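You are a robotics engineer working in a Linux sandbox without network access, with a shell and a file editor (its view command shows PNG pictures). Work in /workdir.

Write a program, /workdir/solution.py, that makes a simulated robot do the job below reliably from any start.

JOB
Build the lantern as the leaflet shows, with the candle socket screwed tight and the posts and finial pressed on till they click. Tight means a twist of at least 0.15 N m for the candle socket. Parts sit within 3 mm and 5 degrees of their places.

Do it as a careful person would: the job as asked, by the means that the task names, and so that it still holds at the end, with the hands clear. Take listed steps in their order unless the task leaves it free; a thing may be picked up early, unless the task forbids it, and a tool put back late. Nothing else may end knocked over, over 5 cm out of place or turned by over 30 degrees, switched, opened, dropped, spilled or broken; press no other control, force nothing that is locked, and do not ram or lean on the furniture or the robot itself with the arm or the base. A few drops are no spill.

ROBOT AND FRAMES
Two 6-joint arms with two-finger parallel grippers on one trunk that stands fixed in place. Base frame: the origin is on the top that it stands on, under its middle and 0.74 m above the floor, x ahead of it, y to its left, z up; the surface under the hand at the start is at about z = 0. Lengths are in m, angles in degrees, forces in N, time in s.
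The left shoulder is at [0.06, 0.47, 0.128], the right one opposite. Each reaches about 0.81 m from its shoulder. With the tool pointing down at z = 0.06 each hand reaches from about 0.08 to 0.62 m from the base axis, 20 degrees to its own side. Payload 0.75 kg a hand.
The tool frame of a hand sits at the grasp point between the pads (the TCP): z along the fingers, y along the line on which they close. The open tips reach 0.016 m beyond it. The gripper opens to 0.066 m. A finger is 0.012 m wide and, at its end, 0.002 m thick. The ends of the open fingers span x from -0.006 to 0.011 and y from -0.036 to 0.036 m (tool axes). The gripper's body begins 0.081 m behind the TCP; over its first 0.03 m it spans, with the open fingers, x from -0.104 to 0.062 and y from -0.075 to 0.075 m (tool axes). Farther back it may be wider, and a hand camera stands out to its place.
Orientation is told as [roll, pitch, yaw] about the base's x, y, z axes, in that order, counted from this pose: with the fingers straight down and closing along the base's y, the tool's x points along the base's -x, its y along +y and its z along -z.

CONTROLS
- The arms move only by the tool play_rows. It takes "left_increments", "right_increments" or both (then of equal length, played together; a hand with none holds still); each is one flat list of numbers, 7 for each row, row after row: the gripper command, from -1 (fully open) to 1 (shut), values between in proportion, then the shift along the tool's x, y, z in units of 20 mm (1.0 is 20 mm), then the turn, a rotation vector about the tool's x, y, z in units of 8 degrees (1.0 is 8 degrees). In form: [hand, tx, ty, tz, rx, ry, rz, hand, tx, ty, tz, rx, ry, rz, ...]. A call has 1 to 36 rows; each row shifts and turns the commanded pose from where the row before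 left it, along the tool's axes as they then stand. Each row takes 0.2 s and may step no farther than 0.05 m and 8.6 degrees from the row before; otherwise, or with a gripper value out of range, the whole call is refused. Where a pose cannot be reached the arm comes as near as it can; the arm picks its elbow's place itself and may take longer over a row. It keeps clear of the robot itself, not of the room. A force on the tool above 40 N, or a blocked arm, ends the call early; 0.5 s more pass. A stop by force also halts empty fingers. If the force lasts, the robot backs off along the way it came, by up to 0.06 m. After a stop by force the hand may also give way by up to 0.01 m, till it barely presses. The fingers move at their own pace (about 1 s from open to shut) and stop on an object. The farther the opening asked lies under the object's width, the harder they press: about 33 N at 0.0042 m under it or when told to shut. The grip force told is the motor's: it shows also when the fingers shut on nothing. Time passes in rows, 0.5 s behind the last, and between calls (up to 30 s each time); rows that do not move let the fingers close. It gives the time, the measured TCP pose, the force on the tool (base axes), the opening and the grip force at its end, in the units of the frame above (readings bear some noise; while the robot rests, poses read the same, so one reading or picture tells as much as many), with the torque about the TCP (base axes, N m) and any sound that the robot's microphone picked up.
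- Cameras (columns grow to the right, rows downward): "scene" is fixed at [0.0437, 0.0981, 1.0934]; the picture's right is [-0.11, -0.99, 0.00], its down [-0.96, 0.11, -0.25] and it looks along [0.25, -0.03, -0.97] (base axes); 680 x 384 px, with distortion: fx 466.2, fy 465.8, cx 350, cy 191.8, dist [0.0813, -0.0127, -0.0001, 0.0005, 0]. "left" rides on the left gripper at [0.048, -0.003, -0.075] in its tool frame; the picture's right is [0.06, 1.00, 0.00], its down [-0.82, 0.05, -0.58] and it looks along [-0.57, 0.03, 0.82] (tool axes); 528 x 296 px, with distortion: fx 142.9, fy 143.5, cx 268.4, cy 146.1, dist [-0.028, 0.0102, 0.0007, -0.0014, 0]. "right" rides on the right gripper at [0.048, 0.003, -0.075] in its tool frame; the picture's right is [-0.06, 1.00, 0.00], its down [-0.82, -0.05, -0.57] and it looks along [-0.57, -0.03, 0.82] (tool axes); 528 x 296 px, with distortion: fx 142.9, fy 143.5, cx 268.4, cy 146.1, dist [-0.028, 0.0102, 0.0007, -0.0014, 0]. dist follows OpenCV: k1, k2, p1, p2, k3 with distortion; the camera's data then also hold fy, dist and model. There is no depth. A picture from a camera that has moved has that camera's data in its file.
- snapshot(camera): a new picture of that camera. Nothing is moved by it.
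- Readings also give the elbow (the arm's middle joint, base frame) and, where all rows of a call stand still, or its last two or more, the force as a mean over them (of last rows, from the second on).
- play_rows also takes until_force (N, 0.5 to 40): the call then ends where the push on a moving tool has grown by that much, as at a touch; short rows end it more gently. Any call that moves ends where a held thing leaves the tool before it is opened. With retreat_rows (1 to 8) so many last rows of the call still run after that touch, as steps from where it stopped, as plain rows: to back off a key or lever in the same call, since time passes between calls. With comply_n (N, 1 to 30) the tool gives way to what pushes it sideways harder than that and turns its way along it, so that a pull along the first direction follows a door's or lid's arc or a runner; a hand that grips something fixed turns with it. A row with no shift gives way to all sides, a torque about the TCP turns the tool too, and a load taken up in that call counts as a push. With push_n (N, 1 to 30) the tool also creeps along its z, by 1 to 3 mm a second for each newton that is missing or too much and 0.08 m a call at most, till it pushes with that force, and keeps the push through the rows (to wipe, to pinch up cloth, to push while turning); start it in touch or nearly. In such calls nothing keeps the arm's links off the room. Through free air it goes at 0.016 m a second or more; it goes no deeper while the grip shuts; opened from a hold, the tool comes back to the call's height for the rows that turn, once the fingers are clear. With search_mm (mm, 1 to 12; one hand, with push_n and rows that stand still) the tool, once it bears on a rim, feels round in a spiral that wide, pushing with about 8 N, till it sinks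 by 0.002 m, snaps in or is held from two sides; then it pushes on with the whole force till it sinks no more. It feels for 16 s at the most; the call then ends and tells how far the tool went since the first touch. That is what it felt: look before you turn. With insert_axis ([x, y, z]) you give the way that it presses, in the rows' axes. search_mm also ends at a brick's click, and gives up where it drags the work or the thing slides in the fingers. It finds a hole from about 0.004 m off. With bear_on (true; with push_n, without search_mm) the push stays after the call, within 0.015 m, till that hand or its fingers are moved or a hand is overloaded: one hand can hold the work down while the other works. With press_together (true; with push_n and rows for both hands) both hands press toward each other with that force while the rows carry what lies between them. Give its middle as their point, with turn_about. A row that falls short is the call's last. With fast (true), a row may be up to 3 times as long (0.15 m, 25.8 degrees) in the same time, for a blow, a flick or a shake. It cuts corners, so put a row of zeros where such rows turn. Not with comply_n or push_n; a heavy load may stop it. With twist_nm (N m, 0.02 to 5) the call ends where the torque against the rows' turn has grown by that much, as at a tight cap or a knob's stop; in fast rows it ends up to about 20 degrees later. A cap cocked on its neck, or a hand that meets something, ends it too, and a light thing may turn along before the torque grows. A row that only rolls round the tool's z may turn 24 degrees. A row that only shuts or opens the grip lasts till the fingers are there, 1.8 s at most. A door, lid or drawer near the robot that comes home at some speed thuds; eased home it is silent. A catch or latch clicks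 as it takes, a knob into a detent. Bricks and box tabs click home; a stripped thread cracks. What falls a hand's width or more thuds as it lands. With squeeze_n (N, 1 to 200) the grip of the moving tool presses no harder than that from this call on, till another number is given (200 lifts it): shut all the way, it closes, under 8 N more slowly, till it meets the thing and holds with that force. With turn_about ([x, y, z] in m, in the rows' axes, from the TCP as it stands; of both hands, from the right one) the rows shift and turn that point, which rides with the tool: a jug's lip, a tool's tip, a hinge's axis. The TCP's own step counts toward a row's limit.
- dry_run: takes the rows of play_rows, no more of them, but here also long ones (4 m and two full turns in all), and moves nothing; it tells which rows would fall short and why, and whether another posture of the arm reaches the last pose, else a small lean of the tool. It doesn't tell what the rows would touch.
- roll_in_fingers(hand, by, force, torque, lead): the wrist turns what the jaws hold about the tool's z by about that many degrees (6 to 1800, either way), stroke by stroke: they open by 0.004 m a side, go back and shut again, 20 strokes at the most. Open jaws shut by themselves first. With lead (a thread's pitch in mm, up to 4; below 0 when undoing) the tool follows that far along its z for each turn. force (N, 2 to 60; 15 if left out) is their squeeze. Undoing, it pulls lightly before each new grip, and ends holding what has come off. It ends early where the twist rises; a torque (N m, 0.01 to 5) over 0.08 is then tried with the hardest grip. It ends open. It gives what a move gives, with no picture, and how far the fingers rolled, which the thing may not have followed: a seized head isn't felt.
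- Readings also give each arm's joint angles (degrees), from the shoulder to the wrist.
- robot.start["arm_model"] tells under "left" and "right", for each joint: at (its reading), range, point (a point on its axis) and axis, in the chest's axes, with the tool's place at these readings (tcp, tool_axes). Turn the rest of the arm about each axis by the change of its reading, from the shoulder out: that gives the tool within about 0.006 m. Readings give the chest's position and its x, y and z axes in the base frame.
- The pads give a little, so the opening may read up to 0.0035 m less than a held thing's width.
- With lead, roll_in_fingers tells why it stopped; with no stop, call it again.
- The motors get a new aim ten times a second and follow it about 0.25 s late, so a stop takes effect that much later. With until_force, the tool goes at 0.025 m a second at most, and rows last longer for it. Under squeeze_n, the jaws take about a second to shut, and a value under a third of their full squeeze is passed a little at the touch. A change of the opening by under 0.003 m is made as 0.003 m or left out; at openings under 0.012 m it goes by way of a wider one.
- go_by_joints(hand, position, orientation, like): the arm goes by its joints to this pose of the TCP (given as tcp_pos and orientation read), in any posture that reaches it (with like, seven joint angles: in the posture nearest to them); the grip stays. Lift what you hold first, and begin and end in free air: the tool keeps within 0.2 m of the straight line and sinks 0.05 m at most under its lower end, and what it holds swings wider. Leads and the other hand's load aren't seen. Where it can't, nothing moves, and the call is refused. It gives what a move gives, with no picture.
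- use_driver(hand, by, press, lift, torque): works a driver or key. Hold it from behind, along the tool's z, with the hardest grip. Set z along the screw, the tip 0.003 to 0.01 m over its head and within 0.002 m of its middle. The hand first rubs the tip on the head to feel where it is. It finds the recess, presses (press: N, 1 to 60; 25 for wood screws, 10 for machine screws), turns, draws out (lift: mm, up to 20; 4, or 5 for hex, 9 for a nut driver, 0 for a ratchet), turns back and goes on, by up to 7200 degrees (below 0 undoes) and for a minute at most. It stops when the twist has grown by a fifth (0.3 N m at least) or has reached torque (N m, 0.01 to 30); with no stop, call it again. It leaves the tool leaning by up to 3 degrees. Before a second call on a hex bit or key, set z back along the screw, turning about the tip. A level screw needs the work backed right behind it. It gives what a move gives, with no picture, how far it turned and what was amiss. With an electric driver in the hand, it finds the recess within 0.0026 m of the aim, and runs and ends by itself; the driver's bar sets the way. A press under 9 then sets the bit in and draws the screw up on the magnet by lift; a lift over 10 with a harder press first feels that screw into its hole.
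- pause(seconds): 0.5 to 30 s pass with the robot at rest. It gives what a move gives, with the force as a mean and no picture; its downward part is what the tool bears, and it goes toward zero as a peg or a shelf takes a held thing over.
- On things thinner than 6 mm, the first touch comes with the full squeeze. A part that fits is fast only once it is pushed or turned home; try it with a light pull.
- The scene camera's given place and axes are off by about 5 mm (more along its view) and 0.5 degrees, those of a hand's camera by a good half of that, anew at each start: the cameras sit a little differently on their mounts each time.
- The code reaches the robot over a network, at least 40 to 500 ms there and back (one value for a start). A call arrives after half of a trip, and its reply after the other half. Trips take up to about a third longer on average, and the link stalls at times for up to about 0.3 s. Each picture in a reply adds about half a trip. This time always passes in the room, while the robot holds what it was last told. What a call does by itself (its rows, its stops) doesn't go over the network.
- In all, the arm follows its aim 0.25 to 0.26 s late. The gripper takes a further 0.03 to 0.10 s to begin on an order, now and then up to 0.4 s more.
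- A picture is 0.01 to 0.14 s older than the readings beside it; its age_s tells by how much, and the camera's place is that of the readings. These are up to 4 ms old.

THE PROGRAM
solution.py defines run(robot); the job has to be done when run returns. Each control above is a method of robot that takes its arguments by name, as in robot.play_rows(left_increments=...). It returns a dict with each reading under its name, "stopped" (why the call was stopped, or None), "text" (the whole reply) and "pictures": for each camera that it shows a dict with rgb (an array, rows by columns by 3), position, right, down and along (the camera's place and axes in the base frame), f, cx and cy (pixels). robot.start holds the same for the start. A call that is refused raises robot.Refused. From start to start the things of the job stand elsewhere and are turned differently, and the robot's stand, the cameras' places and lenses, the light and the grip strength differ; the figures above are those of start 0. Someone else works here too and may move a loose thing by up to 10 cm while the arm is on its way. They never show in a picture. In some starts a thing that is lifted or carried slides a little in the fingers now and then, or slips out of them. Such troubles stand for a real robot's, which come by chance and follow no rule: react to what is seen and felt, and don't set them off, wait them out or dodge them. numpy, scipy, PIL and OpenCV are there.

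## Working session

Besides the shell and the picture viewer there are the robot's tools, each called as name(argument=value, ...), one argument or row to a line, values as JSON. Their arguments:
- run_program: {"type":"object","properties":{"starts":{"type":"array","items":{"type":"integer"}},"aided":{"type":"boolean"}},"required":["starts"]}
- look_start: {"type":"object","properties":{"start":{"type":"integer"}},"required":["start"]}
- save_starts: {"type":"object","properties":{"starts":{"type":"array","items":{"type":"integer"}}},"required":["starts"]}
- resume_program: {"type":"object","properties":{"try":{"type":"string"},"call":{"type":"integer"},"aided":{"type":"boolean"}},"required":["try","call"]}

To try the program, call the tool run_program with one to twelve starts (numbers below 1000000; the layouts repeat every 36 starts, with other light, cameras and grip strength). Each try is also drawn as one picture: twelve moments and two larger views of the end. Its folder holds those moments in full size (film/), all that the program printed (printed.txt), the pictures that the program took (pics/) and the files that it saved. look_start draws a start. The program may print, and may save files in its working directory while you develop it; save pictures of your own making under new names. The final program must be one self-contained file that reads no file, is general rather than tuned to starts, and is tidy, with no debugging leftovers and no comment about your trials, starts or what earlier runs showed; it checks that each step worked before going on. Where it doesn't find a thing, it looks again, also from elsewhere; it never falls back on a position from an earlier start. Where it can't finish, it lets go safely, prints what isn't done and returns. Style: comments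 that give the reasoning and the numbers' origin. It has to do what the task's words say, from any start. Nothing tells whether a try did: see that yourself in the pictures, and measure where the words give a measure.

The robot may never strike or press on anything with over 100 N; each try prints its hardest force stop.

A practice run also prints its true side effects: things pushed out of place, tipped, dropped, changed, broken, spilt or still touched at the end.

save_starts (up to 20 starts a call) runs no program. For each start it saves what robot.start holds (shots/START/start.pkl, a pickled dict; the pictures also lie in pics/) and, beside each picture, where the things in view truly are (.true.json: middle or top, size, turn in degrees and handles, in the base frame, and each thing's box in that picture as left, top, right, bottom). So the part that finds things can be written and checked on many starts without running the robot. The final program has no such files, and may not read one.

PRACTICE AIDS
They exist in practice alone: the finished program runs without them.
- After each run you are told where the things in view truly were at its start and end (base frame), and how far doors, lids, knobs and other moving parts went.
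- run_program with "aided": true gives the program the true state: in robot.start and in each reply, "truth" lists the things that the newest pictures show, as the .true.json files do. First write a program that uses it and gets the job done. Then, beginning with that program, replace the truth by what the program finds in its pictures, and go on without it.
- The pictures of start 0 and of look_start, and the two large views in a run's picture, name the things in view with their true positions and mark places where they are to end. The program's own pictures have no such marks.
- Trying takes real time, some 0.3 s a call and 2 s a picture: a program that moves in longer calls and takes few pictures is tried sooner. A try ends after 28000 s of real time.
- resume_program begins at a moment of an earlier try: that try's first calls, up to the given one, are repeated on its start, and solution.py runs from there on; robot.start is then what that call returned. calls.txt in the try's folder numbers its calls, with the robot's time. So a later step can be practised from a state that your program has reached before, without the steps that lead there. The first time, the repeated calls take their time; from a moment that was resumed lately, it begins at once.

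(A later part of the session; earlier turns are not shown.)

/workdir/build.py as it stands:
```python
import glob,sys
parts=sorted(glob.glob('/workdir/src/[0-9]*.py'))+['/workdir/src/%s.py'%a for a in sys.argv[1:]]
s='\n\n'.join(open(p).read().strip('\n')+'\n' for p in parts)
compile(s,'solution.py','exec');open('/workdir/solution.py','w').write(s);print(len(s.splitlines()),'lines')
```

```bash
cd /workdir && rm -f STOP resume.json && python3 build.py dev && cat src/30_vision.py
```

```text
2276 lines
# ---------------------------------------------------------------------------------- pictures

class Picture:
    def __init__(self, camera, data):
        self.camera = camera
        left, _, right = np.linalg.svd(np.array([data["right"], data["down"], data["along"]]).T)
        self.given = pose(data["position"], left @ right)
        self.focal = np.array([data["f"], data.get("fy", data["f"])])
        self.centre = np.array([data["cx"], data["cy"]])
        self.dist = np.array(data.get("dist", [0] * 5), float)
        self.rgb = np.asarray(data["rgb"], np.float32)
        self.light = (self.rgb / 255) ** 2.2    # a blurred edge is symmetric in light, not in levels
        self.size = np.array(self.rgb.shape[1::-1])
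        self.tint = self.tints(0.6)

    def tints(self, blur):
        """The three colour measures of the palette. Their steps across an edge do not depend on the
        light's strength or cast; the 12 keeps the grain of dark pixels from counting as colour."""
        r, g, b = np.moveaxis(np.log(cv2.GaussianBlur(self.rgb, (0, 0), blur) + 12), 2, 0)
        return np.dstack([g, r - g, g - b])

    def pixels(self, points):
        """Where points given in the camera's frame show."""
        x, y = np.moveaxis(points[..., :2] / np.maximum(points[..., 2:], 1e-3), -1, 0)
        r2 = np.minimum(x * x + y * y, 6)
        k1, k2, p1, p2, k3 = self.dist
        gain = 1 + r2 * (k1 + r2 * (k2 + r2 * k3))
        return np.stack([x * gain + 2 * p1 * x * y + p2 * (r2 + 2 * x * x),
                         y * gain + p1 * (r2 + 2 * y * y) + 2 * p2 * x * y], -1) * self.focal + self.centre

    def rays(self, pixels):
        """Unit directions of pixels, in the camera's frame."""
        matrix = np.array([[self.focal[0], 0, self.centre[0]], [0, self.focal[1], self.centre[1]], [0, 0, 1]])
        flat = cv2.undistortPointsIter(np.asarray(pixels, float).reshape(-1, 1, 2), matrix, self.dist,
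                                       None, None, (cv2.TERM_CRITERIA_COUNT, 12, 0)).reshape(-1, 2)
        return unit(np.c_[flat, np.ones(len(flat))])

    def inside(self, pixels, margin=4):
        return ((pixels > margin) & (pixels < self.size - 1 - margin)).all(axis=-1)


def sample(image, pixels, mode=cv2.INTER_LINEAR):
    """Values of an image at a two-dimensional array of pixels."""
    return cv2.remap(image, pixels.astype(np.float32), None, mode, borderMode=cv2.BORDER_REPLICATE)


def step_tests():
    """For each pair of materials, the weights that turn the colour step between them into 1 and no
    step into 0 (Fisher's discriminant), and whether the two differ enough to tell its sign."""
    step = MEANS[:, None] - MEANS[None]
    variance = SPREADS[:, None] ** 2 + SPREADS[None] ** 2
    distinct = (step**2 / variance).sum(axis=2)
    return step / variance / np.maximum(distinct, 1e-6)[..., None], distinct > 1.6**2


STEP_WEIGHTS, STEP_SIGNED = step_tests()


def first_hits(scene, eye, rays, shrink=0.0):
    """Distance to and material of what each ray meets first among (shape, pose) pairs."""
    depth, material = np.full(len(rays), np.inf), np.zeros(len(rays), int)
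    for shape, frame in scene:
        offset = frame[:3, 3] - eye
        near = np.flatnonzero(np.linalg.norm(np.cross(rays, offset), axis=1) < shape.radius)
        if len(near):
            d, m = shape.cast(-offset @ frame[:3, :3], rays[near] @ frame[:3, :3], shrink)
            closer = d < depth[near]
            depth[near[closer]], material[near[closer]] = d[closer], m[closer]
    return depth, material


class Edges:
    """The edges that a picture should show of some shapes that move as one, with the colour step
    expected at each. The parts are (shape, pose on the frame) pairs; they may hide each other."""
    SIDE = 1.25     # px to either side of an edge at which its colours are read: just past the blur

    def __init__(self, picture, camera, parts, frame, scene, margin=4):
        self.picture = picture
        eye, outlines = camera[:3, 3], []
        scene = scene + [(shape, frame @ local) for shape, local in parts]
        for index, (shape, local) in enumerate(parts):
            seen_from = carry(inverse(frame @ local), eye)
            step = 2.5 * max(np.linalg.norm(seen_from) - shape.radius / 2, 0.07) / picture.focal[0]
            points, along, lines = shape.outline(seen_from, step)
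            outlines.append((carry(local, points), along @ local[:3, :3].T, lines * len(parts) + index))
        self.local, self.along, self.line = map(np.concatenate, zip(*outlines))
        self.project(camera, frame)
        self.keep(picture.inside(self.pixel, margin) & (self.seen[:, 2] > 0.015) & (self.stretch > 0.25))
        if len(self):
            rays = carry(frame, self.local) - eye
            self.keep(first_hits(scene, eye, unit(rays), 0.3 * MM)[0] > np.linalg.norm(rays, axis=1))
        self.signed, self.weights = np.zeros(len(self), bool), np.zeros((len(self), 3))
        self.crease, self.between = self.signed, np.zeros((len(self), 2), int)
        if len(self):
            sides = np.vstack([self.pixel + self.SIDE * self.normal, self.pixel - self.SIDE * self.normal])
            a, b = first_hits(scene, eye, picture.rays(sides) @ camera[:3, :3].T)[1].reshape(2, -1)
            self.signed, self.weights, self.crease = STEP_SIGNED[a, b], STEP_WEIGHTS[a, b], a == b
            self.between = np.c_[a, b]
            usable = np.zeros(len(self), bool)
            for index, (shape, _) in enumerate(parts):
                vague = [MATERIALS.index("robot")] + [kind for kind in shape.materials if MATERIALS[kind] in MOTLEY]
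                usable |= ((self.line % len(parts) == index) & np.isin(self.between, shape.materials).any(axis=1)
                           & ~np.isin(self.between, vague).any(axis=1) & (shape.creases | ~self.crease))
            self.keep(usable)

    def __len__(self):
        return len(self.local)

    def keep(self, which):
        for name, value in list(vars(self).items()):
            if isinstance(value, np.ndarray):
                setattr(self, name, value[which])

    def worth(self):
        """What each point counts. Those on one line err alike, so a line counts as six at most."""
        return np.minimum(6 / np.bincount(self.line)[self.line], 1)

    def project(self, camera, frame):
        """Pixels and normals of the edges, and how the pixels move with a twist of the shape."""
        relative = inverse(camera) @ frame
        self.seen = carry(relative, self.local)
        self.pixel = self.picture.pixels(self.seen)
        slope = np.stack([self.picture.pixels(self.seen + 1e-5 * axis) - self.pixel
                          for axis in camera[:3, :3]], axis=2) / 1e-5
        arm = self.local @ frame[:3, :3].T
        self.motion = np.concatenate([slope, np.cross(arm[:, None], slope)], axis=2)
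        tangent = np.einsum("nij,nj->ni", slope, self.along @ frame[:3, :3].T)
        self.stretch = np.linalg.norm(tangent, axis=1) * self.seen[:, 2] / self.picture.focal[0]
        self.normal = unit(tangent)[:, ::-1] * (-1, 1)

    def response(self, tint, pixels, side):
        """How much of the expected step shows (1 is all) for rows of trial pixels, one per edge."""
        step = sample(tint, pixels + side * self.normal) - sample(tint, pixels - side * self.normal)
        # Where the sign is unknown, a step of a fifth in brightness or a tenth in hue counts in full.
        plain = np.linalg.norm(step * (5, 10, 8), axis=2)
        return np.where(self.signed, (step * self.weights).sum(axis=2), plain)

    def score(self, tint, pixels, side):
        full = np.where(self.signed, 1.0, np.where(self.crease, 0.3, 0.7)) * self.worth()
        return np.clip(self.response(tint, pixels, side), -0.3, 1) @ full / full.sum()

    def likeness(self, tint, covered, pixels, side, strict):
        """A score for a search far and wide. If it is strict, both sides of an edge must also have their
        materials' colours. The tint is taken against the table's; covered pixels count as a miss."""
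        merit = np.clip(self.response(tint, pixels, side), 0, 1)
        for sign, material in zip((1, -1), self.between.T) if strict else ():
            # The blur mixes about a quarter of the other side in.
            spread = np.hypot(SPREADS[material], 0.25 * (MEANS[self.between[:, 0]] - MEANS[self.between[:, 1]]))
            off = (sample(tint, pixels + sign * side * self.normal) - MEANS[material]) / spread
            merit *= np.clip(1.5 - np.square(off).sum(axis=2) / 10, 0, 1)
        counts = np.where(self.crease, 0.3, 1)
        return (merit * (sample(covered, pixels, cv2.INTER_NEAREST) == 0)) @ counts / counts.sum()

    def measure(self, reach):
        """Offset in px of each edge along its normal, to a fraction of a pixel, and the trust in it."""
        offsets = np.arange(-reach - 0.75, reach + 0.76, 0.25)
        line = self.pixel + offsets[:, None, None] * self.normal
        across = 0.7 * self.normal[:, ::-1] * (1, -1)
        light = sum(sample(self.picture.light, line + k * across, cv2.INTER_CUBIC) for k in (-1, 0, 1)) / 3
        slope = np.linalg.norm(light[4:] - light[:-4], axis=2)
        levels = 255 * np.maximum(light, 0) ** (1 / 2.2)
        contrast = np.linalg.norm(levels[5:-1] - levels[1:-5], axis=2)
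        peak = (slope[1:-1] >= slope[:-2]) & (slope[1:-1] > slope[2:])
        offsets = offsets[3:-3]
        trust = np.clip(self.response(self.picture.tint, line[3:-3], self.SIDE) / 0.6, 0, 1) * peak
        trust *= np.clip(contrast / 8, 0, 1)        # the grain alone makes slopes of 2 to 4 levels
        best = (trust * np.sqrt(contrast) * np.exp(-(offsets[:, None] / reach) ** 2)).argmax(axis=0)
        each = np.arange(len(self))
        before, top, after = (slope[best + k, each] for k in range(3))
        fine = 0.125 * (before - after) / np.minimum(before - 2 * top + after, -1e-9)
        return offsets[best] + np.clip(fine, -0.2, 0.2), trust[best, each]


# ---------------------------------------------------------------------------------- what is where

# Between flat pads a part can slide along them and swivel, but hardly anything else.
SLIDING = np.array([1 * MM, 0.1 * MM, 1 * MM, 0.1 * DEG, 1.0 * DEG, 0.1 * DEG])
MATCH = 0.55        # the share of its edges that must match for a thing to count as seen


def seen(share):
    return share is not None and share >= MATCH


class Body:
    """A thing with a pose relative to its parent: the table (None), a hand, or another body."""

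    def __init__(self, name, shape, block, rests, turned=False, slender=False, wobble=0.15, rough=0):
        self.name, self.shape, self.block = name, shape, block
        self.rests = rests      # the poses in which it can lie, each with the turn after which it repeats
        self.turned = turned    # whether it is round where it is gripped
        self.slender = slender  # whether the hand that holds it sees it end-on
        self.wobble = wobble    # how far, in degrees, it can rock between the pads
        self.rough = rough      # how far, in mm, it may differ from its shape with all that is on it
        self.parent, self.local = None, None        # no pose until it is found
        self.haze = Shape()     # the room to keep out of until then
        self.fast = False       # whether it has become one with its parent

    @property
    def known(self):
        return self.local is not None and (not isinstance(self.parent, Body) or self.parent.known)

    @property
    def large(self):
        return self.shape.radius > 0.07 and not self.slender

    @property
    def root(self):
        return self.parent.root if isinstance(self.parent, Body) else self

    @property
    def give(self):
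        """The ways in which it can move unseen, each by about a millimetre."""
        if self.parent in HANDS:
            return SLIDING + self.wobble * DEG * np.array([0, 0, 0, 1, 0, 1])
        return doubt(1, 1, 1) if self.parent else doubt(1, 0, 0.1 / self.shape.radius, 0)


class World:
    """A Kalman filter over the poses of the things and the errors of arms and cameras."""
    # Joint offsets that turn the hand by the told 2 to 6 degrees; the wrist's are the largest.
    OFFSET = np.array([1.0, 0.8, 0.8, 2.2, 1.5, 2.2]) * DEG
    # Each arm as a whole also stands a few millimetres off its told place.
    FOOT = np.array([4 * MM, 3 * MM, 2 * MM, 0.25 * DEG, 0.25 * DEG, 0.05 * DEG])
    # What fixed offsets do not explain (sag and play); it is forgotten as the arm moves on.
    PLAY = np.array([0.7 * MM] * 3 + [0.2 * DEG] * 3)
    MOUNT = np.array([3 * MM] * 3 + [0.3 * DEG] * 3)
    SCENE = np.array([5 * MM, 5 * MM, 10 * MM] + [0.5 * DEG] * 3)

    def __init__(self, start):
        self.state, self.spread = np.zeros(0), np.zeros((0, 0))
        self.bodies = {}
        self.random = np.random.default_rng(0)
        self.offset, self.foot, self.play, self.mount, self.seat, self.joints, self.width = ({} for _ in range(7))
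        for hand in HANDS:
            self.offset[hand], self.foot[hand] = self.grow(self.OFFSET), self.grow(self.FOOT)
            self.play[hand], self.mount[hand] = self.grow(self.PLAY), self.grow(self.MOUNT)
            self.seat[hand] = inverse(read_pose(start, hand)) @ Picture(hand, start["pictures"][hand]).given
            self.joints[hand] = solve(hand, read_pose(start, hand))
            self.width[hand] = start[hand + "_width"]
        self.mount["scene"], self.slack = self.grow(self.SCENE), self.grow(np.zeros(6))
        self.seat["scene"] = Picture("scene", start["pictures"]["scene"]).given
        self.stand, self.limbs = stand_shape(), limb_shapes()

    def grow(self, sigma):
        count = len(self.state)
        self.state, self.spread = np.pad(self.state, (0, 6)), np.pad(self.spread, (0, 6))
        self.spread[count:, count:] = np.diag(np.square(sigma))
        return slice(count, count + 6)

    def add(self, name, shape, *rests, **traits):
        self.bodies[name] = Body(name, shape, self.grow(np.zeros(6)), rests, **traits)
        return self.bodies[name]

    def save(self):
        return self.state.copy(), self.spread.copy(), [(body, body.parent, body.local) for body in self.bodies.values()]

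    def restore(self, saved):
        self.state, self.spread = saved[0].copy(), saved[1].copy()
        for body, parent, local in saved[2]:
            body.parent, body.local = parent, local

    def put(self, body, local, sigma, parent=None):
        """Starts a body's pose afresh."""
        body.local, body.parent = local, parent
        self.spread[body.block], self.spread[:, body.block] = 0, 0
        self.loosen(body, sigma)

    def spot(self, body, frame, sigma, camera):
        """Starts a body's pose afresh, on the table where a camera shows it. If that camera is off,
        the body is off with it."""
        self.put(body, frame, sigma)
        camera = self.camera(camera)
        slopes, ray = self.relative((frame, 0), camera)[:3], frame[:3, 3] - camera[0][:3, 3]
        change = np.eye(len(self.state))
        change[body.block][:3] -= slopes - np.outer(ray / ray[2], slopes[2])
        self.spread = change @ self.spread @ change.T

    def loosen(self, body, sigma):
        """Allows for a shift and a turn, in the parent's axes; what a hand holds turns about the grip."""
        root = (lever(body.local[:3, 3]) if body.parent in HANDS else np.eye(6)) * sigma
        self.spread[body.block, body.block] += root @ root.T

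    def read_joints(self, hand, joints):
        kept = np.exp(-np.abs(joints - self.joints[hand]).sum() / (40 * DEG))
        self.joints[hand], block = joints, self.play[hand]
        self.state[block] *= kept
        self.spread[block] *= kept
        self.spread[:, block] *= kept
        self.spread[block, block] += np.diag(self.PLAY**2) * (1 - kept**2)

    def footing(self, hand):
        return nudged(pose(SHOULDER[hand]), self.state[self.foot[hand]]) @ pose(-SHOULDER[hand])

    def locate(self, thing):
        """True pose of a body, a hand's tool or the table, and how it twists with the state."""
        slopes = np.zeros((6, len(self.state)))
        if thing is None:
            return np.eye(4), slopes
        if thing in HANDS:
            joints = self.joints[thing] + self.state[self.offset[thing]]
            tool = self.footing(thing) @ forward(thing, joints)
            slopes[:, self.offset[thing]], slopes[:, self.play[thing]] = jacobian(thing, joints), np.eye(6)
            slopes[:, self.foot[thing]] = lever(tool[:3, 3] - SHOULDER[thing])
            return nudged(tool, self.state[self.play[thing]]), slopes
        return self.riding(thing.parent, thing.local, thing.block)

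    def riding(self, parent, local, block):
        carrier, slopes = self.locate(parent)
        frame = carrier @ local
        slopes = lever(frame[:3, 3] - carrier[:3, 3]) @ slopes
        slopes[:, block] += both(carrier[:3, :3])
        return frame, slopes

    def camera(self, name):
        block = self.mount[name]
        return self.riding(name if name in HANDS else None, nudged(self.seat[name], self.state[block]), block)

    def pose(self, thing):
        return self.locate(thing)[0]

    def relative(self, thing, other):
        """Slopes of one (pose, slopes) pair's twist against another's, in the base frame's axes."""
        return thing[1] - lever(thing[0][:3, 3] - other[0][:3, 3]) @ other[1]

    def hand_over(self, body, parent, sigma):
        """Gives a body a new parent where it now is; sigma is how far it may shift as that happens."""
        own, carrier = self.locate(body), self.locate(parent)
        change = np.eye(len(self.state))
        change[body.block] = both(carrier[0][:3, :3].T) @ self.relative(own, carrier)
        self.spread = change @ self.spread @ change.T
        body.local, body.parent = inverse(carrier[0]) @ own[0], parent
        self.loosen(body, sigma)

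    def clasp(self, body, hand, grip):
        """Gives a body to the hand that has shut on it. The pads centre it and square it to
        themselves, to within its wobble; along them it stays where it was seen to be."""
        before, meant = inverse(self.pose(hand)) @ self.pose(body), inverse(grip)
        rolled = np.zeros(6)
        if body.turned:
            meant = meant @ pose(axes=turn(2, spin_of(meant[:3, :3].T @ before[:3, :3])[2]))
            rolled[3:] = meant[:3, 2] * 1.5 * DEG
        off = before @ inverse(meant)
        self.put(body, pose(off[:3, 3] * (1, 0, 1), turn(1, spin_of(off[:3, :3])[1])) @ meant, np.zeros(6), hand)
        self.loosen(body, body.give)
        rolled = lever(body.local[:3, 3]) @ rolled
        self.spread[body.block, body.block] += np.outer(rolled, rolled)

    def correct(self, change):
        self.state += change
        for body in self.bodies.values():
            if body.local is not None:
                body.local = nudged(body.local, change[body.block])

    def joints_for(self, hand, tool):
        """The joint readings at which the tool truly has this pose."""
        play, tool = self.state[self.play[hand]], np.array(tool)
        tool[..., :3, :3] = spin(-play[3:]) @ tool[..., :3, :3]
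        tool[..., :3, 3] -= play[:3]
        return solve(hand, inverse(self.footing(hand)) @ tool) - self.state[self.offset[hand]]

    def links(self, hand, joints):
        return self.footing(hand) @ links(hand, joints + self.state[self.offset[hand]])

    def arm(self, hand, joints):
        """An arm's parts as (shape, pose) pairs."""
        return list(zip((*self.limbs, hand_shape(round(self.width[hand], 3))), self.links(hand, joints)))

    def load(self, hand):
        return next((body for body in self.bodies.values() if body.parent == hand and body.local is not None), None)

    def family(self, body, local=np.eye(4)):
        """A body and all that rides on it, each with its pose on that body."""
        return [(body, local)] + [member for child in self.bodies.values() if child.parent is body and child.local is not None
                                  for member in self.family(child, local @ child.local)]

    def scene(self, arms=HANDS, without=()):
        """All that can hide or hinder something, as (shape, pose) pairs."""
        things = [(body.shape, self.pose(body)) if body.known else (body.haze, np.eye(4))
                  for body in self.bodies.values() if body not in without]
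        for hand in arms:
            things += self.arm(hand, self.joints[hand])
        return things + [(self.stand, np.eye(4))]

    def search(self, edges, covariance):
        """The twist within the uncertainty at which the edges match best. Wide steps on a blurred
        picture come first, then ever finer ones round the best trials."""
        values, vectors = np.linalg.eigh(covariance)
        root = vectors * np.sqrt(np.maximum(values, 0))
        motion = edges.motion @ root
        wander = np.sqrt(np.square(motion).sum(axis=(1, 2)).mean())
        if wander < 0.7:
            return np.zeros(6)
        best, scale = np.zeros((1, 6)), 1.3
        while True:
            count = int(np.clip(60 * wander**2, 300, 5000)) if len(best) == 1 else 500
            trials = best[np.arange(count) % len(best)] + scale * self.random.normal(size=(count, 6))
            trials = np.vstack([best, trials])
            coarse = scale * wander > 3
            tint = edges.picture.tints(1.2) if coarse else edges.picture.tint
            pixels = edges.pixel + np.einsum("nij,tj->tni", motion, trials)
            merit = edges.score(tint, pixels, 2.0 if coarse else edges.SIDE) - 0.008 * np.square(trials).sum(axis=1)
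            best = trials[np.argsort(-merit)[:10]]
            scale *= 0.5
            if scale * wander < 0.3:
                return root @ best[0]

    def slacken(self, body, camera, rough):
        """Allows for what one view gets wrong. A camera that sees its own hand's load end-on is not
        to be trusted on how that has slid or swivelled between the pads."""
        root = np.diag(rough * doubt(1, 0.3, 0.5))
        if body.parent == camera and body.slender:
            root = both(self.pose(camera)[:3, :3]) @ lever(body.local[:3, 3]) * SLIDING * 3
        self.state[self.slack], self.spread[self.slack], self.spread[:, self.slack] = 0, 0, 0
        self.spread[self.slack, self.slack] = root @ root.T

    def observe(self, picture, body, whole=False, least=MATCH, arms=HANDS):
        """Fits a body's edges to a picture and, if they match, lets the filter learn from it. What
        is fast on it counts too, and with whole also what stands loose on it. Returns the share of
        edges that matched, or None if too little of the body is in view."""
        def view():
            camera, own = self.camera(picture.camera), self.locate(body)
            slopes = self.relative(own, camera)
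            slopes[:, self.slack] = np.eye(6)
            return camera[0], nudged(own[0], self.state[self.slack]), slopes

        def visible(camera, frame):
            return Edges(picture, camera, [(member.shape, local) for member, local in parts], frame,
                         self.scene(arms, [member for member, _ in parts]))

        rough = max(body.rough, whole)
        parts = [(member, local) for member, local in self.family(body) if member is body or member.fast or rough]
        self.slacken(body, picture.camera, rough)
        camera, frame, slopes = view()
        edges = visible(camera, frame)
        if np.sum(~edges.crease) < 10:
            return None
        saved = self.save()
        covariance = slopes @ self.spread @ slopes.T + 1e-13 * np.eye(6)
        edges.keep(self.random.permutation(len(edges))[:150])
        total = self.spread @ slopes.T @ np.linalg.solve(covariance, self.search(edges, covariance))
        self.correct(total)
        camera, frame, slopes = view()
        edges = visible(camera, frame)
        share = 0.0
        for reach in (2.5, 2.0, 1.5, 1.5) if np.sum(~edges.crease) >= 10 else ():
            offset, trust = edges.measure(reach)
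            rows = np.einsum("ni,nij->nj", edges.normal, edges.motion)
            covariance = slopes @ self.spread @ slopes.T + 1e-13 * np.eye(6)
            # An edge point is good to 0.3 px and the shapes to 0.15 mm; 40 points count at most.
            trust = trust * np.where(edges.crease, 0.4, 1)
            worth = trust * edges.worth()
            weight = worth / (0.3**2 + (0.15 * MM * picture.focal[0] / edges.seen[:, 2]) ** 2) / max(1, worth.sum() / 40)
            twist = np.zeros(6)
            for _ in range(4):
                robust = weight / (1 + ((offset - rows @ twist) / (0.25 * reach)) ** 2)
                information = rows.T @ (robust[:, None] * rows)
                pull = np.linalg.solve(np.eye(6) + information @ covariance,
                                       rows.T @ (robust * (offset + rows @ slopes @ total)))
                twist = covariance @ pull - slopes @ total
            change = self.spread @ slopes.T @ pull - total
            total = total + change
            self.correct(change)
            share = np.average((np.abs(offset - rows @ twist) < 0.8) & (trust > 0.35), weights=edges.worth() * ~edges.crease)
            camera, frame, slopes = view()
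            edges.project(camera, frame)
        # A fit over 6 sigma from what was known is taken for a false match.
        if share < least or pull @ covariance @ pull > 36:
            self.restore(saved)
            return min(share, 0.99 * least)
        gain = self.spread @ slopes.T
        self.spread = self.spread - gain @ np.linalg.solve(np.eye(6) + information @ covariance, information) @ gain.T
        self.spread = (self.spread + self.spread.T) / 2
        return share

    def track(self, picture, body, jump, whole=False):
        """Observes a body that may have jumped by so many times its give. The wider search finds
        false matches more easily, so it only counts where it is clearly the better."""
        before = self.save()
        share = self.observe(picture, body, whole)
        if share is None or share > 0.8:
            return share
        after = self.save()
        self.restore(before)
        self.loosen(body, jump * body.give)
        least = max(0.65, share + 0.17)
        wider = self.observe(picture, body, whole, least)
        if wider is None or wider < least:
            self.restore(after)
            return share
        return wider


def read_pose(reply, hand):
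    axes = Rotation.from_euler("xyz", reply[hand + "_orientation"], degrees=True).as_matrix()
    return pose(reply[hand + "_tcp_pos"], axes @ FINGERS_DOWN)
```

run_program(
  starts=[2,9,14,23],
  aided=true,
)

```text
start 2: the program ran to its end; ended at 420 s after 140 calls; force stops 0; side effects: none; picture: runs/019_start2/film.png
truly, at the start (base frame, m): lantern base middle [0.183, 0.166, 0.026], turned 35.0 degrees; drip dish middle [0.213, 0.371, 0.006], turned -79.0 degrees; lantern candle middle [0.451, 0.087, 0.031], turned -13.0 degrees; blue pane middle [0.177, -0.124, 0.072], turned -70.0 degrees; yellow pane middle [0.261, -0.093, 0.072], turned -70.0 degrees; red pane middle [0.219, -0.109, 0.072], turned -70.0 degrees; green pane middle [0.132, -0.141, 0.072], turned -70.0 degrees; top frame middle [0.45, -0.3, 0.007], turned -111.0 degrees; tin roof middle [0.195, -0.322, 0.04], turned 138.0 degrees; candle socket middle [0.378, -0.003, 0.015], turned -16.0 degrees; grooved post middle [0.364, 0.352, 0.088], turned -95.0 degrees; grooved post middle [0.359, 0.296, 0.088], turned -95.0 degrees; grooved post middle [0.354, 0.24, 0.088], turned -95.0 degrees; grooved post middle [0.35, 0.184, 0.088], turned -95.0 degrees; roof finial middle [0.454, 0.336, 0.013], turned 156.0 degrees; post holder middle [0.357, 0.268, 0.012], turned -95.0 degrees
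truly, at the end (base frame, m): lantern base middle [0.181, 0.17, 0.026], turned 35.0 degrees; drip dish middle [0.182, 0.17, 0.042], turned -112.0 degrees; lantern candle middle [0.451, 0.087, 0.031], turned -13.0 degrees; blue pane middle [0.177, -0.124, 0.072], turned -70.0 degrees; yellow pane middle [0.261, -0.093, 0.072], turned -70.0 degrees; red pane middle [0.219, -0.109, 0.072], turned -70.0 degrees; green pane middle [0.132, -0.141, 0.072], turned -70.0 degrees; top frame middle [0.45, -0.3, 0.007], turned -111.0 degrees; tin roof middle [0.195, -0.322, 0.04], turned 138.0 degrees; candle socket middle [0.181, 0.17, 0.057], turned -119.0 degrees; grooved post middle [0.364, 0.352, 0.088], turned -95.0 degrees; grooved post middle [0.359, 0.296, 0.088], turned -95.0 degrees; grooved post middle [0.354, 0.24, 0.088], turned -95.0 degrees; grooved post middle [0.35, 0.184, 0.088], turned -95.0 degrees; roof finial middle [0.454, 0.336, 0.013], turned 156.0 degrees; glue tin middle [0.64, 0.53, 0.159], turned -90.0 degrees
GAVE UP the candle

start 9: the program ran to its end; ended at 276 s after 108 calls; force stops 0; side effects: none; picture: runs/019_start9/film.png
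truly, at the start (base frame, m): lantern base middle [0.245, 0.059, 0.026], turned -98.0 degrees; drip dish middle [0.095, 0.099, 0.006], turned 51.0 degrees; lantern candle middle [0.445, 0.12, 0.031], turned -107.0 degrees; blue pane middle [0.259, -0.105, 0.072], turned -90.0 degrees; yellow pane middle [0.349, -0.105, 0.072], turned -90.0 degrees; red pane middle [0.304, -0.105, 0.072], turned -90.0 degrees; green pane middle [0.211, -0.105, 0.072], turned -90.0 degrees; top frame middle [0.407, -0.338, 0.007], turned 36.0 degrees; tin roof middle [0.087, -0.189, 0.04], turned 171.0 degrees; candle socket middle [0.186, 0.309, 0.015], turned -165.0 degrees; grooved post middle [0.405, 0.355, 0.088], turned -90.0 degrees; grooved post middle [0.405, 0.299, 0.088], turned -90.0 degrees; grooved post middle [0.405, 0.243, 0.088], turned -90.0 degrees; grooved post middle [0.405, 0.187, 0.088], turned -90.0 degrees; roof finial middle [0.229, 0.24, 0.013], turned 12.0 degrees; pane holder middle [0.28, -0.105, 0.017], turned -90.0 degrees
truly, at the end (base frame, m): lantern base middle [0.243, 0.061, 0.026], turned -98.0 degrees; drip dish middle [0.243, 0.06, 0.042], turned 82.0 degrees; lantern candle middle [0.445, 0.12, 0.031], turned -107.0 degrees; blue pane middle [0.259, -0.105, 0.072], turned -90.0 degrees; yellow pane middle [0.349, -0.105, 0.072], turned -90.0 degrees; red pane middle [0.304, -0.105, 0.072], turned -90.0 degrees; green pane middle [0.211, -0.105, 0.072], turned -90.0 degrees; top frame middle [0.407, -0.338, 0.007], turned 36.0 degrees; tin roof middle [0.087, -0.189, 0.04], turned 171.0 degrees; candle socket middle [0.243, 0.061, 0.057], turned -168.0 degrees; grooved post middle [0.405, 0.355, 0.088], turned -90.0 degrees; grooved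 post middle [0.405, 0.299, 0.088], turned -90.0 degrees; grooved post middle [0.405, 0.243, 0.088], turned -90.0 degrees; grooved post middle [0.405, 0.187, 0.088], turned -90.0 degrees; roof finial middle [0.229, 0.24, 0.013], turned 12.0 degrees; post holder middle [0.405, 0.271, 0.012], turned -90.0 degrees
GAVE UP the candle

start 14: the program ran to its end; ended at 344 s after 113 calls; force stops 0; side effects: none; picture: runs/019_start14/film.png
truly, at the start (base frame, m): lantern base middle [0.224, 0.061, 0.026], turned 81.0 degrees; drip dish middle [0.18, 0.28, 0.006], turned -154.0 degrees; lantern candle middle [0.323, 0.506, 0.031], turned -72.0 degrees; blue pane middle [0.312, -0.113, 0.072], turned -100.0 degrees; yellow pane middle [0.4, -0.129, 0.072], turned -100.0 degrees; red pane middle [0.356, -0.121, 0.072], turned -100.0 degrees; green pane middle [0.265, -0.104, 0.072], turned -100.0 degrees; top frame middle [0.465, -0.332, 0.007], turned -180.0 degrees; tin roof middle [0.188, -0.296, 0.04], turned 87.0 degrees; candle socket middle [0.373, 0.433, 0.015], turned -139.0 degrees; grooved post middle [0.273, 0.382, 0.088], turned -93.0 degrees; grooved post middle [0.27, 0.326, 0.088], turned -93.0 degrees; grooved post middle [0.267, 0.27, 0.088], turned -93.0 degrees; grooved post middle [0.265, 0.214, 0.088], turned -93.0 degrees; roof finial middle [0.353, 0.209, 0.013], turned -89.0 degrees; pane holder middle [0.332, -0.117, 0.017], turned -100.0 degrees
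truly, at the end (base frame, m): lantern base middle [0.221, 0.063, 0.026], turned 80.0 degrees; drip dish middle [0.221, 0.063, 0.042], turned -88.0 degrees; lantern candle middle [0.323, 0.506, 0.031], turned -72.0 degrees; blue pane middle [0.312, -0.113, 0.072], turned -100.0 degrees; yellow pane middle [0.4, -0.129, 0.072], turned -100.0 degrees; red pane middle [0.356, -0.121, 0.072], turned -100.0 degrees; green pane middle [0.265, -0.104, 0.072], turned -100.0 degrees; top frame middle [0.465, -0.332, 0.007], turned -180.0 degrees; tin roof middle [0.188, -0.296, 0.04], turned 87.0 degrees; candle socket middle [0.221, 0.063, 0.057], turned -2.0 degrees; grooved post middle [0.273, 0.382, 0.088], turned -93.0 degrees; grooved post middle [0.27, 0.326, 0.088], turned -93.0 degrees; grooved post middle [0.267, 0.27, 0.088], turned -93.0 degrees; grooved post middle [0.265, 0.214, 0.088], turned -93.0 degrees; roof finial middle [0.353, 0.209, 0.013], turned -89.0 degrees; post holder middle [0.269, 0.298, 0.012], turned -93.0 degrees
GAVE UP the candle

start 23: the program ran to its end; ended at 274 s after 116 calls; force stops 0; side effects: none; picture: runs/019_start23/film.png
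truly, at the start (base frame, m): lantern base middle [0.259, 0.052, 0.026], turned 84.0 degrees; drip dish middle [0.458, 0.058, 0.006], turned 69.0 degrees; lantern candle middle [0.502, 0.249, 0.031], turned -47.0 degrees; blue pane middle [0.35, -0.116, 0.072], turned -86.0 degrees; yellow pane middle [0.439, -0.11, 0.072], turned -86.0 degrees; red pane middle [0.394, -0.113, 0.072], turned -86.0 degrees; green pane middle [0.302, -0.119, 0.072], turned -86.0 degrees; top frame middle [0.39, -0.287, 0.007], turned 91.0 degrees; tin roof middle [0.045, -0.2, 0.04], turned 19.0 degrees; candle socket middle [0.216, 0.457, 0.015], turned -86.0 degrees; grooved post middle [0.346, 0.387, 0.088], turned -108.0 degrees; grooved post middle [0.329, 0.334, 0.088], turned -108.0 degrees; grooved post middle [0.312, 0.281, 0.088], turned -108.0 degrees; grooved post middle [0.294, 0.228, 0.088], turned -108.0 degrees; roof finial middle [0.182, 0.263, 0.013], turned -11.0 degrees; pane holder middle [0.371, -0.114, 0.017], turned -86.0 degrees
truly, at the end (base frame, m): lantern base middle [0.259, 0.052, 0.026], turned 84.0 degrees; drip dish middle [0.259, 0.051, 0.042], turned -89.0 degrees; lantern candle middle [0.502, 0.249, 0.031], turned -47.0 degrees; blue pane middle [0.35, -0.116, 0.072], turned -86.0 degrees; yellow pane middle [0.439, -0.11, 0.072], turned -86.0 degrees; red pane middle [0.394, -0.113, 0.072], turned -86.0 degrees; green pane middle [0.302, -0.119, 0.072], turned -86.0 degrees; top frame middle [0.39, -0.287, 0.007], turned 91.0 degrees; tin roof middle [0.045, -0.2, 0.04], turned 19.0 degrees; candle socket middle [0.216, 0.457, 0.015], turned -86.0 degrees; grooved post middle [0.346, 0.387, 0.088], turned -108.0 degrees; grooved post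 middle [0.329, 0.334, 0.088], turned -108.0 degrees; grooved post middle [0.312, 0.281, 0.088], turned -108.0 degrees; grooved post middle [0.294, 0.228, 0.088], turned -108.0 degrees; roof finial middle [0.182, 0.263, 0.013], turned -11.0 degrees; tack tin middle [0.64, -0.45, 0.146], turned -90.0 degrees
GAVE UP the socket, screwed tight
```

```bash
cd /workdir; for s in 2 9 14 23; do echo "--- $s"; cat runs/019_start$s/notes.txt | cut -c1-200; tail -3 runs/019_start$s/log.txt; done
```

```text
--- 2
t0 #1 k1   search holder scene k1 False err -1 12s
t0 #1 k1   search frame scene k1 False err -1 3s
t0 #1 k1   search finial scene k1 False err -1 2s
t0 #1 k1   search candle scene k1 False err -1 0s
t148 #30 k12   search candle right k12 True err 38 1s
t148 #30 k12 == 0 finding the parts cpu 84
t179 #45 k18   #45 t179 l r9 {'until_force': 10} F[0 0 1] w51.4 row 9 (left hand): force on tool changed by as much as was asked 
t181 #46 k18   #46 t181 l r4 {'until_force': 10} F[ 2 -1  2] w51.4 row 3 (left hand): force on tool changed by as much as was asked 
t181 #46 k18    short 6.6
t195 #54 k20   #54 t195 l r9 {'until_force': 10} F[ 0 -2  2] w51.4 row 9 (left hand): force on tool changed by as much as was asked 
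t197 #55 k20   #55 t197 l r4 {'until_force': 10} F[ 1 -2  0] w51.4 row 3 (left hand): force on tool changed by as much as was asked 
t197 #55 k20    short 6.7
t208 #62 k22   #62 t208 l r9 {'until_force': 10} F[ 0 -2  2] w50.6 row 9 (left hand): force on tool changed by as much as was asked 
t210 #63 k22   #63 t210 l r4 {'until_force': 10} F[ 1 -1  2] w50.6 row 3 (left hand): force on tool changed by as much as was asked 
t210 #63 k22    short 7.0
t222 #70 k24   #70 t222 l r9 {'until_force': 10} F[0 0 1] w50.2 row 7 (left hand): force on tool changed by as much as was asked 
t224 #71 k24   #71 t224 l r5 {'until_force': 10} F[ 0 -2  2] w50.2 row 3 (left hand): force on tool changed by as much as was asked 
t224 #71 k24    short 11.5
t224 #71 k24 TROUBLE the dish has slipped out 
t236 #77 k26 == 1 the drip dish cpu 90
t243 #80 k28   search socket left k28 True err 6 2s
t390 #128 k40 == 2 the socket, screwed tight cpu 96
t390 #129 k41    TRUE MOVE base [-2.  3.  0.] 1.0
t390 #129 k41 TROUBLE no grip takes the candle to its place 
t390 #131 k43 TROUBLE no grip takes the candle to its place regrip
t390 #133 k45 TROUBLE no grip takes the candle to its place 
t390 #135 k47 TROUBLE no grip takes the candle to its place regrip
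t390 #137 k49 GAVE UP the candle
GAVE UP the candle
  #138 t418 l r36  F[ 0 -1 -5] w42.1  
  #139 t420 l r5  F[ 0 -2 -5] w42.1  
--- 9
t94 #26 k12 == 0 finding the parts cpu 66
t123 #46 k20 == 1 the drip dish cpu 69
t130 #49 k22   search socket left k22 True err 8 1s
t158 #64 k28   #64 t158 l r8 {'until_force': 10} F[0 6 0] w28.1 row 7 (left hand): force on tool changed by as much as was asked 
t255 #97 k34 == 2 the socket, screwed tight cpu 75
t255 #98 k35 TROUBLE no grip takes the candle to its place 
t255 #100 k37 TROUBLE no grip takes the candle to its place regrip
t255 #102 k39 TROUBLE no grip takes the candle to its place 
t255 #104 k41 TROUBLE no grip takes the candle to its place regrip
t255 #106 k43 GAVE UP the candle
  no grip takes the candle to its place
GAVE UP the candle
  #107 t276 l r31  F[4 1 4] w42.0  
--- 14
t0 #1 k1   search rack scene k1 False err -1 23s
t0 #1 k1   search roof scene k1 False err -1 2s
t0 #1 k1   search finial scene k1 False err -1 3s
t0 #1 k1   search candle scene k1 False err -1 0s
t38 #4 k2   search candle scene k2 True err 573 0s
t140 #29 k13   search candle right k13 False err -1 1s
t140 #29 k13 == 0 finding the parts cpu 93
t177 #48 k21 == 1 the drip dish cpu 97
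t184 #51 k23   search socket left k23 True err 5 1s
t322 #102 k35 == 2 the socket, screwed tight cpu 103
t322 #103 k36    TRUE MOVE base [-3.  2.  0.] -1.0
t322 #103 k36 TROUBLE no grip takes the candle to its place 
t322 #105 k38 TROUBLE no grip takes the candle to its place regrip
t322 #107 k40 TROUBLE no grip takes the candle to its place 
t322 #109 k42 TROUBLE no grip takes the candle to its place regrip
t322 #111 k44 GAVE UP the candle
  no grip takes the candle to its place
GAVE UP the candle
  #112 t343 l r33  F[5 2 6] w42.1  
--- 23
t0 #1 k1   search rack scene k1 False err -1 17s
t0 #1 k1   search dish scene k1 False err -1 1s
t125 #28 k13 == 0 finding the parts cpu 69
t168 #52 k21 == 1 the drip dish cpu 72
t174 #55 k23   search socket left k23 True err 0 1s
t182 #61 k23    short 54.6
t182 #61 k23 TROUBLE the socket does not let the fingers down round it 
t192 #65 k25   search socket left k25 True err 3 1s
t199 #68 k27   search socket left k27 True err 3 1s
t207 #74 k27    short 55.2
t207 #74 k27 TROUBLE the socket does not let the fingers down round it regrip
t212 #78 k29   search socket left k29 True err 3 1s
t219 #81 k31   search socket left k31 True err 8 1s
t226 #87 k31    short 61.8
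t226 #87 k31 TROUBLE the socket does not let the fingers down round it 
t231 #91 k33   search socket left k33 True err 4 1s
t237 #94 k35   search socket left k35 True err 5 1s
t246 #100 k35    short 55.4
t246 #100 k35 TROUBLE the socket does not let the fingers down round it regrip
t251 #104 k37   search socket left k37 True err 3 1s
t258 #107 k39   search socket left k39 True err 8 1s
t266 #113 k39    short 60.6
t266 #113 k39 GAVE UP the socket, screwed tight
  #114 t268 l r6  F[ 0  0 -6] w42.1  
     err [3.3 11.1 57.8]mm [3.1 -1.1 1.5]d
  #115 t274 l r25  F[-5 -2 -8] w42.1  
```

```bash
cd /workdir && cat runs/019_start9/log.txt | cut -c1-190
```

```text
  search leaflet scene k1 True err -1 1s
  search shelves scene k1 True err -1 0s
  search base scene k1 True err 11 4s
  search rack scene k1 True err 23 25s
  search holder scene k1 True err -1 12s
  search frame scene k1 True err 17 3s
  search roof scene k1 True err 19 2s
  search finial scene k1 True err 20 3s
  search socket scene k1 True err 22 3s
  search dish scene k1 True err 20 0s
  search candle scene k1 True err 20 0s
  #2 t33 l r11  F[5 1 4] w66.0  
  #3 t38 r r20  F[6 0 5] w66.0  
  #5 t42 l r15  F[-6  8 -2] w66.0  
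  look3 l base:0.97(4.4 0.0d)E[12.5 7.6 0.0] rack:0.62(4.0 0.0d)E[-0.6 -0.7 0.0] holder:0.84(3.8 0.2d) frame:0.79(3.7 0.6d)E[11.4 6.9 -0.4] roof:1.00(3.3 0.0d)E[-0.6 2.0 -0.6]
  #7 t48 l r20  F[ 3 -9  0] w66.0  
  look4 l base:0.86(4.7 0.2d)E[8.1 5.8 0.0] rack:0.71(3.7 0.3d)E[0.5 -0.5 -0.0] holder:0.85(5.8 0.2d)
  #9 t52 l r12  F[-6  9 -3] w66.0  
  look5 l base:0.94(0.2 0.0d)E[8.1 5.7 -0.1] rack:0.85(0.7 0.1d)E[-0.2 -0.3 0.2] holder:0.89(0.3 0.1d) roof:1.00(0.4 0.2d)E[0.6 1.0 -0.6]
  #11 t56 l r16  F[6 0 5] w66.0  
  #12 t62 r r23  F[0 1 4] w66.0  
  look6 r base:0.88(3.1 0.1d)E[6.0 3.3 -0.1] holder:0.53(3.1 0.1d)
  #14 t66 r r17  F[ -1 -12  -1] w66.0  
  look7 r base:0.89(0.9 0.0d)E[5.8 2.5 0.0] rack:0.69(1.1 0.2d)E[0.2 -0.5 0.0] holder:0.85(0.8 0.1d)
  #16 t70 r r11  F[ -7 -15  -3] w66.0  
  look8 r base:0.93(1.6 0.3d)E[7.0 3.5 -0.0] rack:0.71(1.5 0.1d)E[0.3 -0.8 -0.0] holder:0.88(1.5 0.1d) frame:0.78(1.6 0.3d)E[7.8 2.4 -0.3]
 FIND frame
  #18 t76 r r25  F[1 2 4] w66.0  
  look9 r rack:0.52(0.2 0.0d)E[0.3 -0.8 0.0] frame:0.91(0.7 0.4d)E[7.5 3.1 -0.3]
 FIND roof
  #20 t81 r r12  F[3 7 0] w66.0  
  look10 r base:0.78(0.2 0.1d)E[7.2 3.1 -0.0] rack:0.87(0.1 0.0d)E[0.2 -0.6 0.0] holder:0.59(0.3 0.1d) frame:1.00(0.3 0.1d)E[7.2 3.2 -0.3] roof:0.94(0.8 0.0d)E[0.5 0.1 -0.5] finial:0.74(0.8 
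 FIND finial
  #22 t86 r r19  F[ 1  2 -5] w66.0  
  #23 t89 l r14  F[2 1 4] w66.0  
  search finial left k11 True err 6 1s
  look11 l base:1.00(1.1 0.1d)E[6.1 2.8 -0.1] holder:0.88(1.4 0.1d)E[0.5 0.8 0.1] finial:0.96(0.8 0.7d)E[-0.3 0.1 0.2] socket:0.81(1.9 1.1d)E[0.0 0.7 -0.6] dish:0.90(1.5 7.0d)E[0.3 -0.3 0.1]
 FIND candle
  #25 t94 l r12  F[-6 10 -2] w66.0  
  search candle left k12 True err 29 1s
  look12 l base:1.00(0.2 0.1d)E[6.1 2.6 -0.2] holder:0.89(0.3 0.1d)E[0.7 0.8 0.1] candle:0.82(13.8 91.7d)E[20.3 8.8 -20.9]
== 0 finding the parts cpu 66
TAKE dish left lean 0 cost 0.9
  #28 t100 l r17  F[-1 -2  4] w66.0  
     err [3.3 2.1 -4.3]mm [1.0 -0.8 0.0]d
  look14 l base:0.95(0.3 0.1d)E[6.5 2.5 -0.2] dish:0.78(0.1 0.1d)E[0.3 -0.0 0.2]
  #30 t102 l r5  F[ 1 -2  3] w66.0  
  #31 t105 l r8 {'until_force': 10} F[0 0 2] w66.0  
     err [-1.3 0.5 -0.5]mm [0.4 0.2 -0.2]d
   short -0.5
  look15 l dish:0.95(0.1 0.0d)E[0.2 0.1 0.3]
  #33 t107 l r3 {'squeeze_n': 8} F[ 0 -2  4] w53.3  
  #34 t109 l r4  F[ 1  1 -6] w53.3  
     err [-0.1 0.2 0.9]mm [0.1 -0.0 0.1]d
SET dish on base lean 0
  #36 t112 l r10  F[-3  5  0] w53.3  
     err [-1.5 0.8 -3.7]mm [0.6 0.9 -0.2]d
  look17 l base:0.97(0.1 0.0d)E[6.6 2.6 -0.2] dish:0.97(0.8 0.8d)E[0.2 0.6 0.3]
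  #38 t114 l r5  F[ 0 -2  3] w53.3  
  #39 t116 l r5  F[ 1 -1  2] w53.3  
  look18 l base:0.99(0.0 0.0d)E[6.5 2.6 -0.2] dish:0.94(0.1 0.1d)E[-0.3 0.3 0.6]
  #41 t118 l r5  F[ 1 -2  3] w53.3  
  #42 t120 l r9 {'until_force': 10} F[ 0 -2  7] w53.3  
     err [0.0 -1.0 2.1]mm [-0.1 0.2 0.0]d
   short 2.1
  look19 l base:0.85(0.2 0.0d)E[6.6 2.4 -0.2] dish:0.91(0.2 0.5d)E[-0.0 0.2 0.7]
   astray 1.1 [-0.0 -0.9 0.7]mm [-0.7 0.1 -0.1]d
  #44 t122 l r3  F[ 0 -1  4] w66.0  
  #45 t123 l r6  F[ 0  0 -4] w66.0  
     err [-0.1 -0.4 0.6]mm [-0.2 0.1 0.0]d
  look20 l base:0.87(0.2 0.0d)E[6.5 2.6 -0.2] dish:0.91(1.4 0.5d)E[-0.1 0.3 1.1]
   astray 1.4 [-0.0 -0.8 1.1]mm [-0.2 -0.5 -45.0]d
== 1 the drip dish cpu 69
TAKE socket left lean -36 cost 1.8
  #48 t130 l r24  F[1 0 3] w42.0  
     err [-0.9 -1.4 1.6]mm [-1.1 0.2 -0.2]d
  search socket left k22 True err 8 1s
  look22 l base:1.00(0.2 0.1d)E[6.7 2.8 -0.2] socket:0.68(0.6 0.2d)E[0.7 0.6 -0.4]
  #50 t133 l r5  F[ 3 -1  2] w42.0  
  #51 t135 l r5  F[1 0 4] w42.0  
  #52 t137 l r8 {'until_force': 10} F[2 1 3] w42.0  
     err [0.3 -0.5 0.5]mm [0.0 0.0 0.2]d
   short 0.5
  look23 l socket:0.61(0.4 0.5d)E[0.9 0.8 -0.3]
  #54 t139 l r3 {'squeeze_n': 200} F[2 1 5] w28.1  
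  #55 t140 l r4  F[-2  0 -6] w28.1  
     err [0.3 0.2 0.4]mm [-0.0 -0.4 0.1]d
SET socket on base lean 54
  #57 t147 l r26  F[ 0 -1  2] w28.1  
     err [1.9 2.9 -6.7]mm [0.9 -0.1 0.2]d
  #58 t153 r r28  F[-7 -6 -1] w66.0  
  look25 r base:0.63(0.1 0.2d)E[6.9 2.9 -0.2] socket:0.86(2.1 1.3d)E[0.4 0.7 0.4]
  look26 l base:0.82(0.3 0.1d)E[7.2 3.1 -0.2] socket:0.82(0.8 0.3d)E[0.7 0.6 0.2]
  #61 t155 l r5  F[-1 -2  2] w28.1  
  look27 r base:0.69(0.3 0.0d)E[7.1 2.8 -0.2] socket:0.64(0.1 0.1d)E[-0.2 0.2 0.1]
  look28 l base:0.86(0.2 0.1d)E[6.9 2.9 -0.2] socket:0.82(0.7 0.9d)E[0.3 -0.1 0.6]
  #64 t158 l r8 {'until_force': 10} F[0 6 0] w28.1 row 7 (left hand): force on tool changed by as much as was asked 
     err [-0.5 -0.7 11.7]mm [0.4 -0.3 -0.1]d
  #65 t160 l r5 {'until_force': 10} F[-1 -6  6] w28.1  
     err [-0.2 0.1 2.1]mm [0.4 -0.3 -0.1]d
   short 2.1
  look29 r base:0.75(0.3 0.1d)E[6.9 2.6 -0.2] socket:0.72(0.3 0.5d)E[-0.2 0.4 0.8]
  look30 l base:0.89(0.3 0.0d)E[6.9 2.9 -0.2] socket:0.92(0.5 0.7d)E[0.1 -0.3 1.3]
   astray 1.0 [-0.1 -0.3 0.8]mm [-0.1 0.8 -0.4]d
  #68 t162 l r3  F[-1 -2  4] w42.0  
  #69 t164 l r6  F[ 0  0 -5] w42.0  
     err [0.2 1.5 -0.7]mm [0.4 0.0 -0.0]d
  look31 r base:0.69(0.1 0.1d)E[6.9 2.8 -0.2] socket:0.63(0.3 0.6d)E[-0.3 0.2 0.7]
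  look32 l base:0.90(0.2 0.0d)E[7.0 3.1 -0.2] socket:0.86(0.4 0.6d)E[-0.0 -0.2 0.6]
   astray 0.2 [0.0 -0.2 0.1]mm [0.1 -0.0 -60.0]d
SWEEP left 224.99999999999997
  #72 t170 r r28  F[ 5 -1  5] w66.0  
  #73 t174 l r13  F[0 0 3] w42.0  
     err [-0.9 0.2 0.1]mm [0.3 0.4 -0.3]d
  look33 l base:0.96(0.0 0.1d)E[6.9 3.1 -0.2] socket:0.86(0.3 0.2d)E[0.1 -0.2 0.4]
  #75 t177 l r8 {'until_force': 10} F[ 1 -2  4] w42.0  
     err [-0.7 0.5 -0.2]mm [0.0 0.4 0.0]d
   short -0.2
  look34 l socket:0.84(0.2 0.3d)E[0.1 -0.1 0.2]
  #77 t178 l r3 {'squeeze_n': 200} F[0 0 4] w26.2  
  #78 t186 l r33 {'twist_nm': 0.2} F[ 2 -4  5] w26.2   Mz 0.10
  #79 t188 l r3  F[ 2 -3  1] w42.0  
  #80 t191 l r12  F[0 0 3] w42.0  
  #81 t193 l r3 {'squeeze_n': 200} F[ 1 -1  3] w26.2  
  #82 t202 l r33 {'twist_nm': 0.2} F[-1  2  1] w26.2   Mz 0.11
  #83 t203 l r3  F[ 1 -2  2] w42.0  
  #84 t206 l r12  F[-1  1  0] w42.0  
  #85 t208 l r3 {'squeeze_n': 200} F[-1  2  1] w26.2  
  #86 t218 l r33 {'twist_nm': 0.2} F[0 0 0] w26.2   Mz 0.12
  #87 t220 l r3  F[ 1 -1  1] w42.0  
  #88 t223 l r12  F[0 0 1] w42.0  
  #89 t224 l r3 {'squeeze_n': 200} F[ 0 -1  1] w26.2  
  #90 t234 l r33 {'twist_nm': 0.2} F[0 0 0] w26.2   Mz 0.12
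  #91 t235 l r3  F[-1  3 -1] w42.0  
  #92 t238 l r12  F[ 1 -2  1] w42.0  
  #93 t239 l r3 {'squeeze_n': 200} F[ 2 -2  3] w26.2  
  #94 t251 l r33 {'twist_nm': 0.2} F[ 1 -1  1] w26.2 row 30 (left hand): torque grew by amount asked  Mz -0.27
  #95 t252 l r8 {'twist_nm': 0.2} F[1 0 1] w26.2 row 4 (left hand): torque grew by amount asked  Mz -0.29
  #96 t253 l r3  F[ 1 -2  1] w42.0  
  #97 t255 l r6  F[-1  0 -4] w42.0  
     err [-0.2 -0.6 -2.9]mm [0.3 0.4 0.5]d
== 2 the socket, screwed tight cpu 75
  no grip takes the candle to its place
TROUBLE no grip takes the candle to its place 
  no grip takes the candle to its place
TROUBLE no grip takes the candle to its place regrip
  no grip takes the candle to its place
TROUBLE no grip takes the candle to its place 
  no grip takes the candle to its place
TROUBLE no grip takes the candle to its place regrip
  no grip takes the candle to its place
GAVE UP the candle
  #107 t276 l r31  F[4 1 4] w42.0  
```

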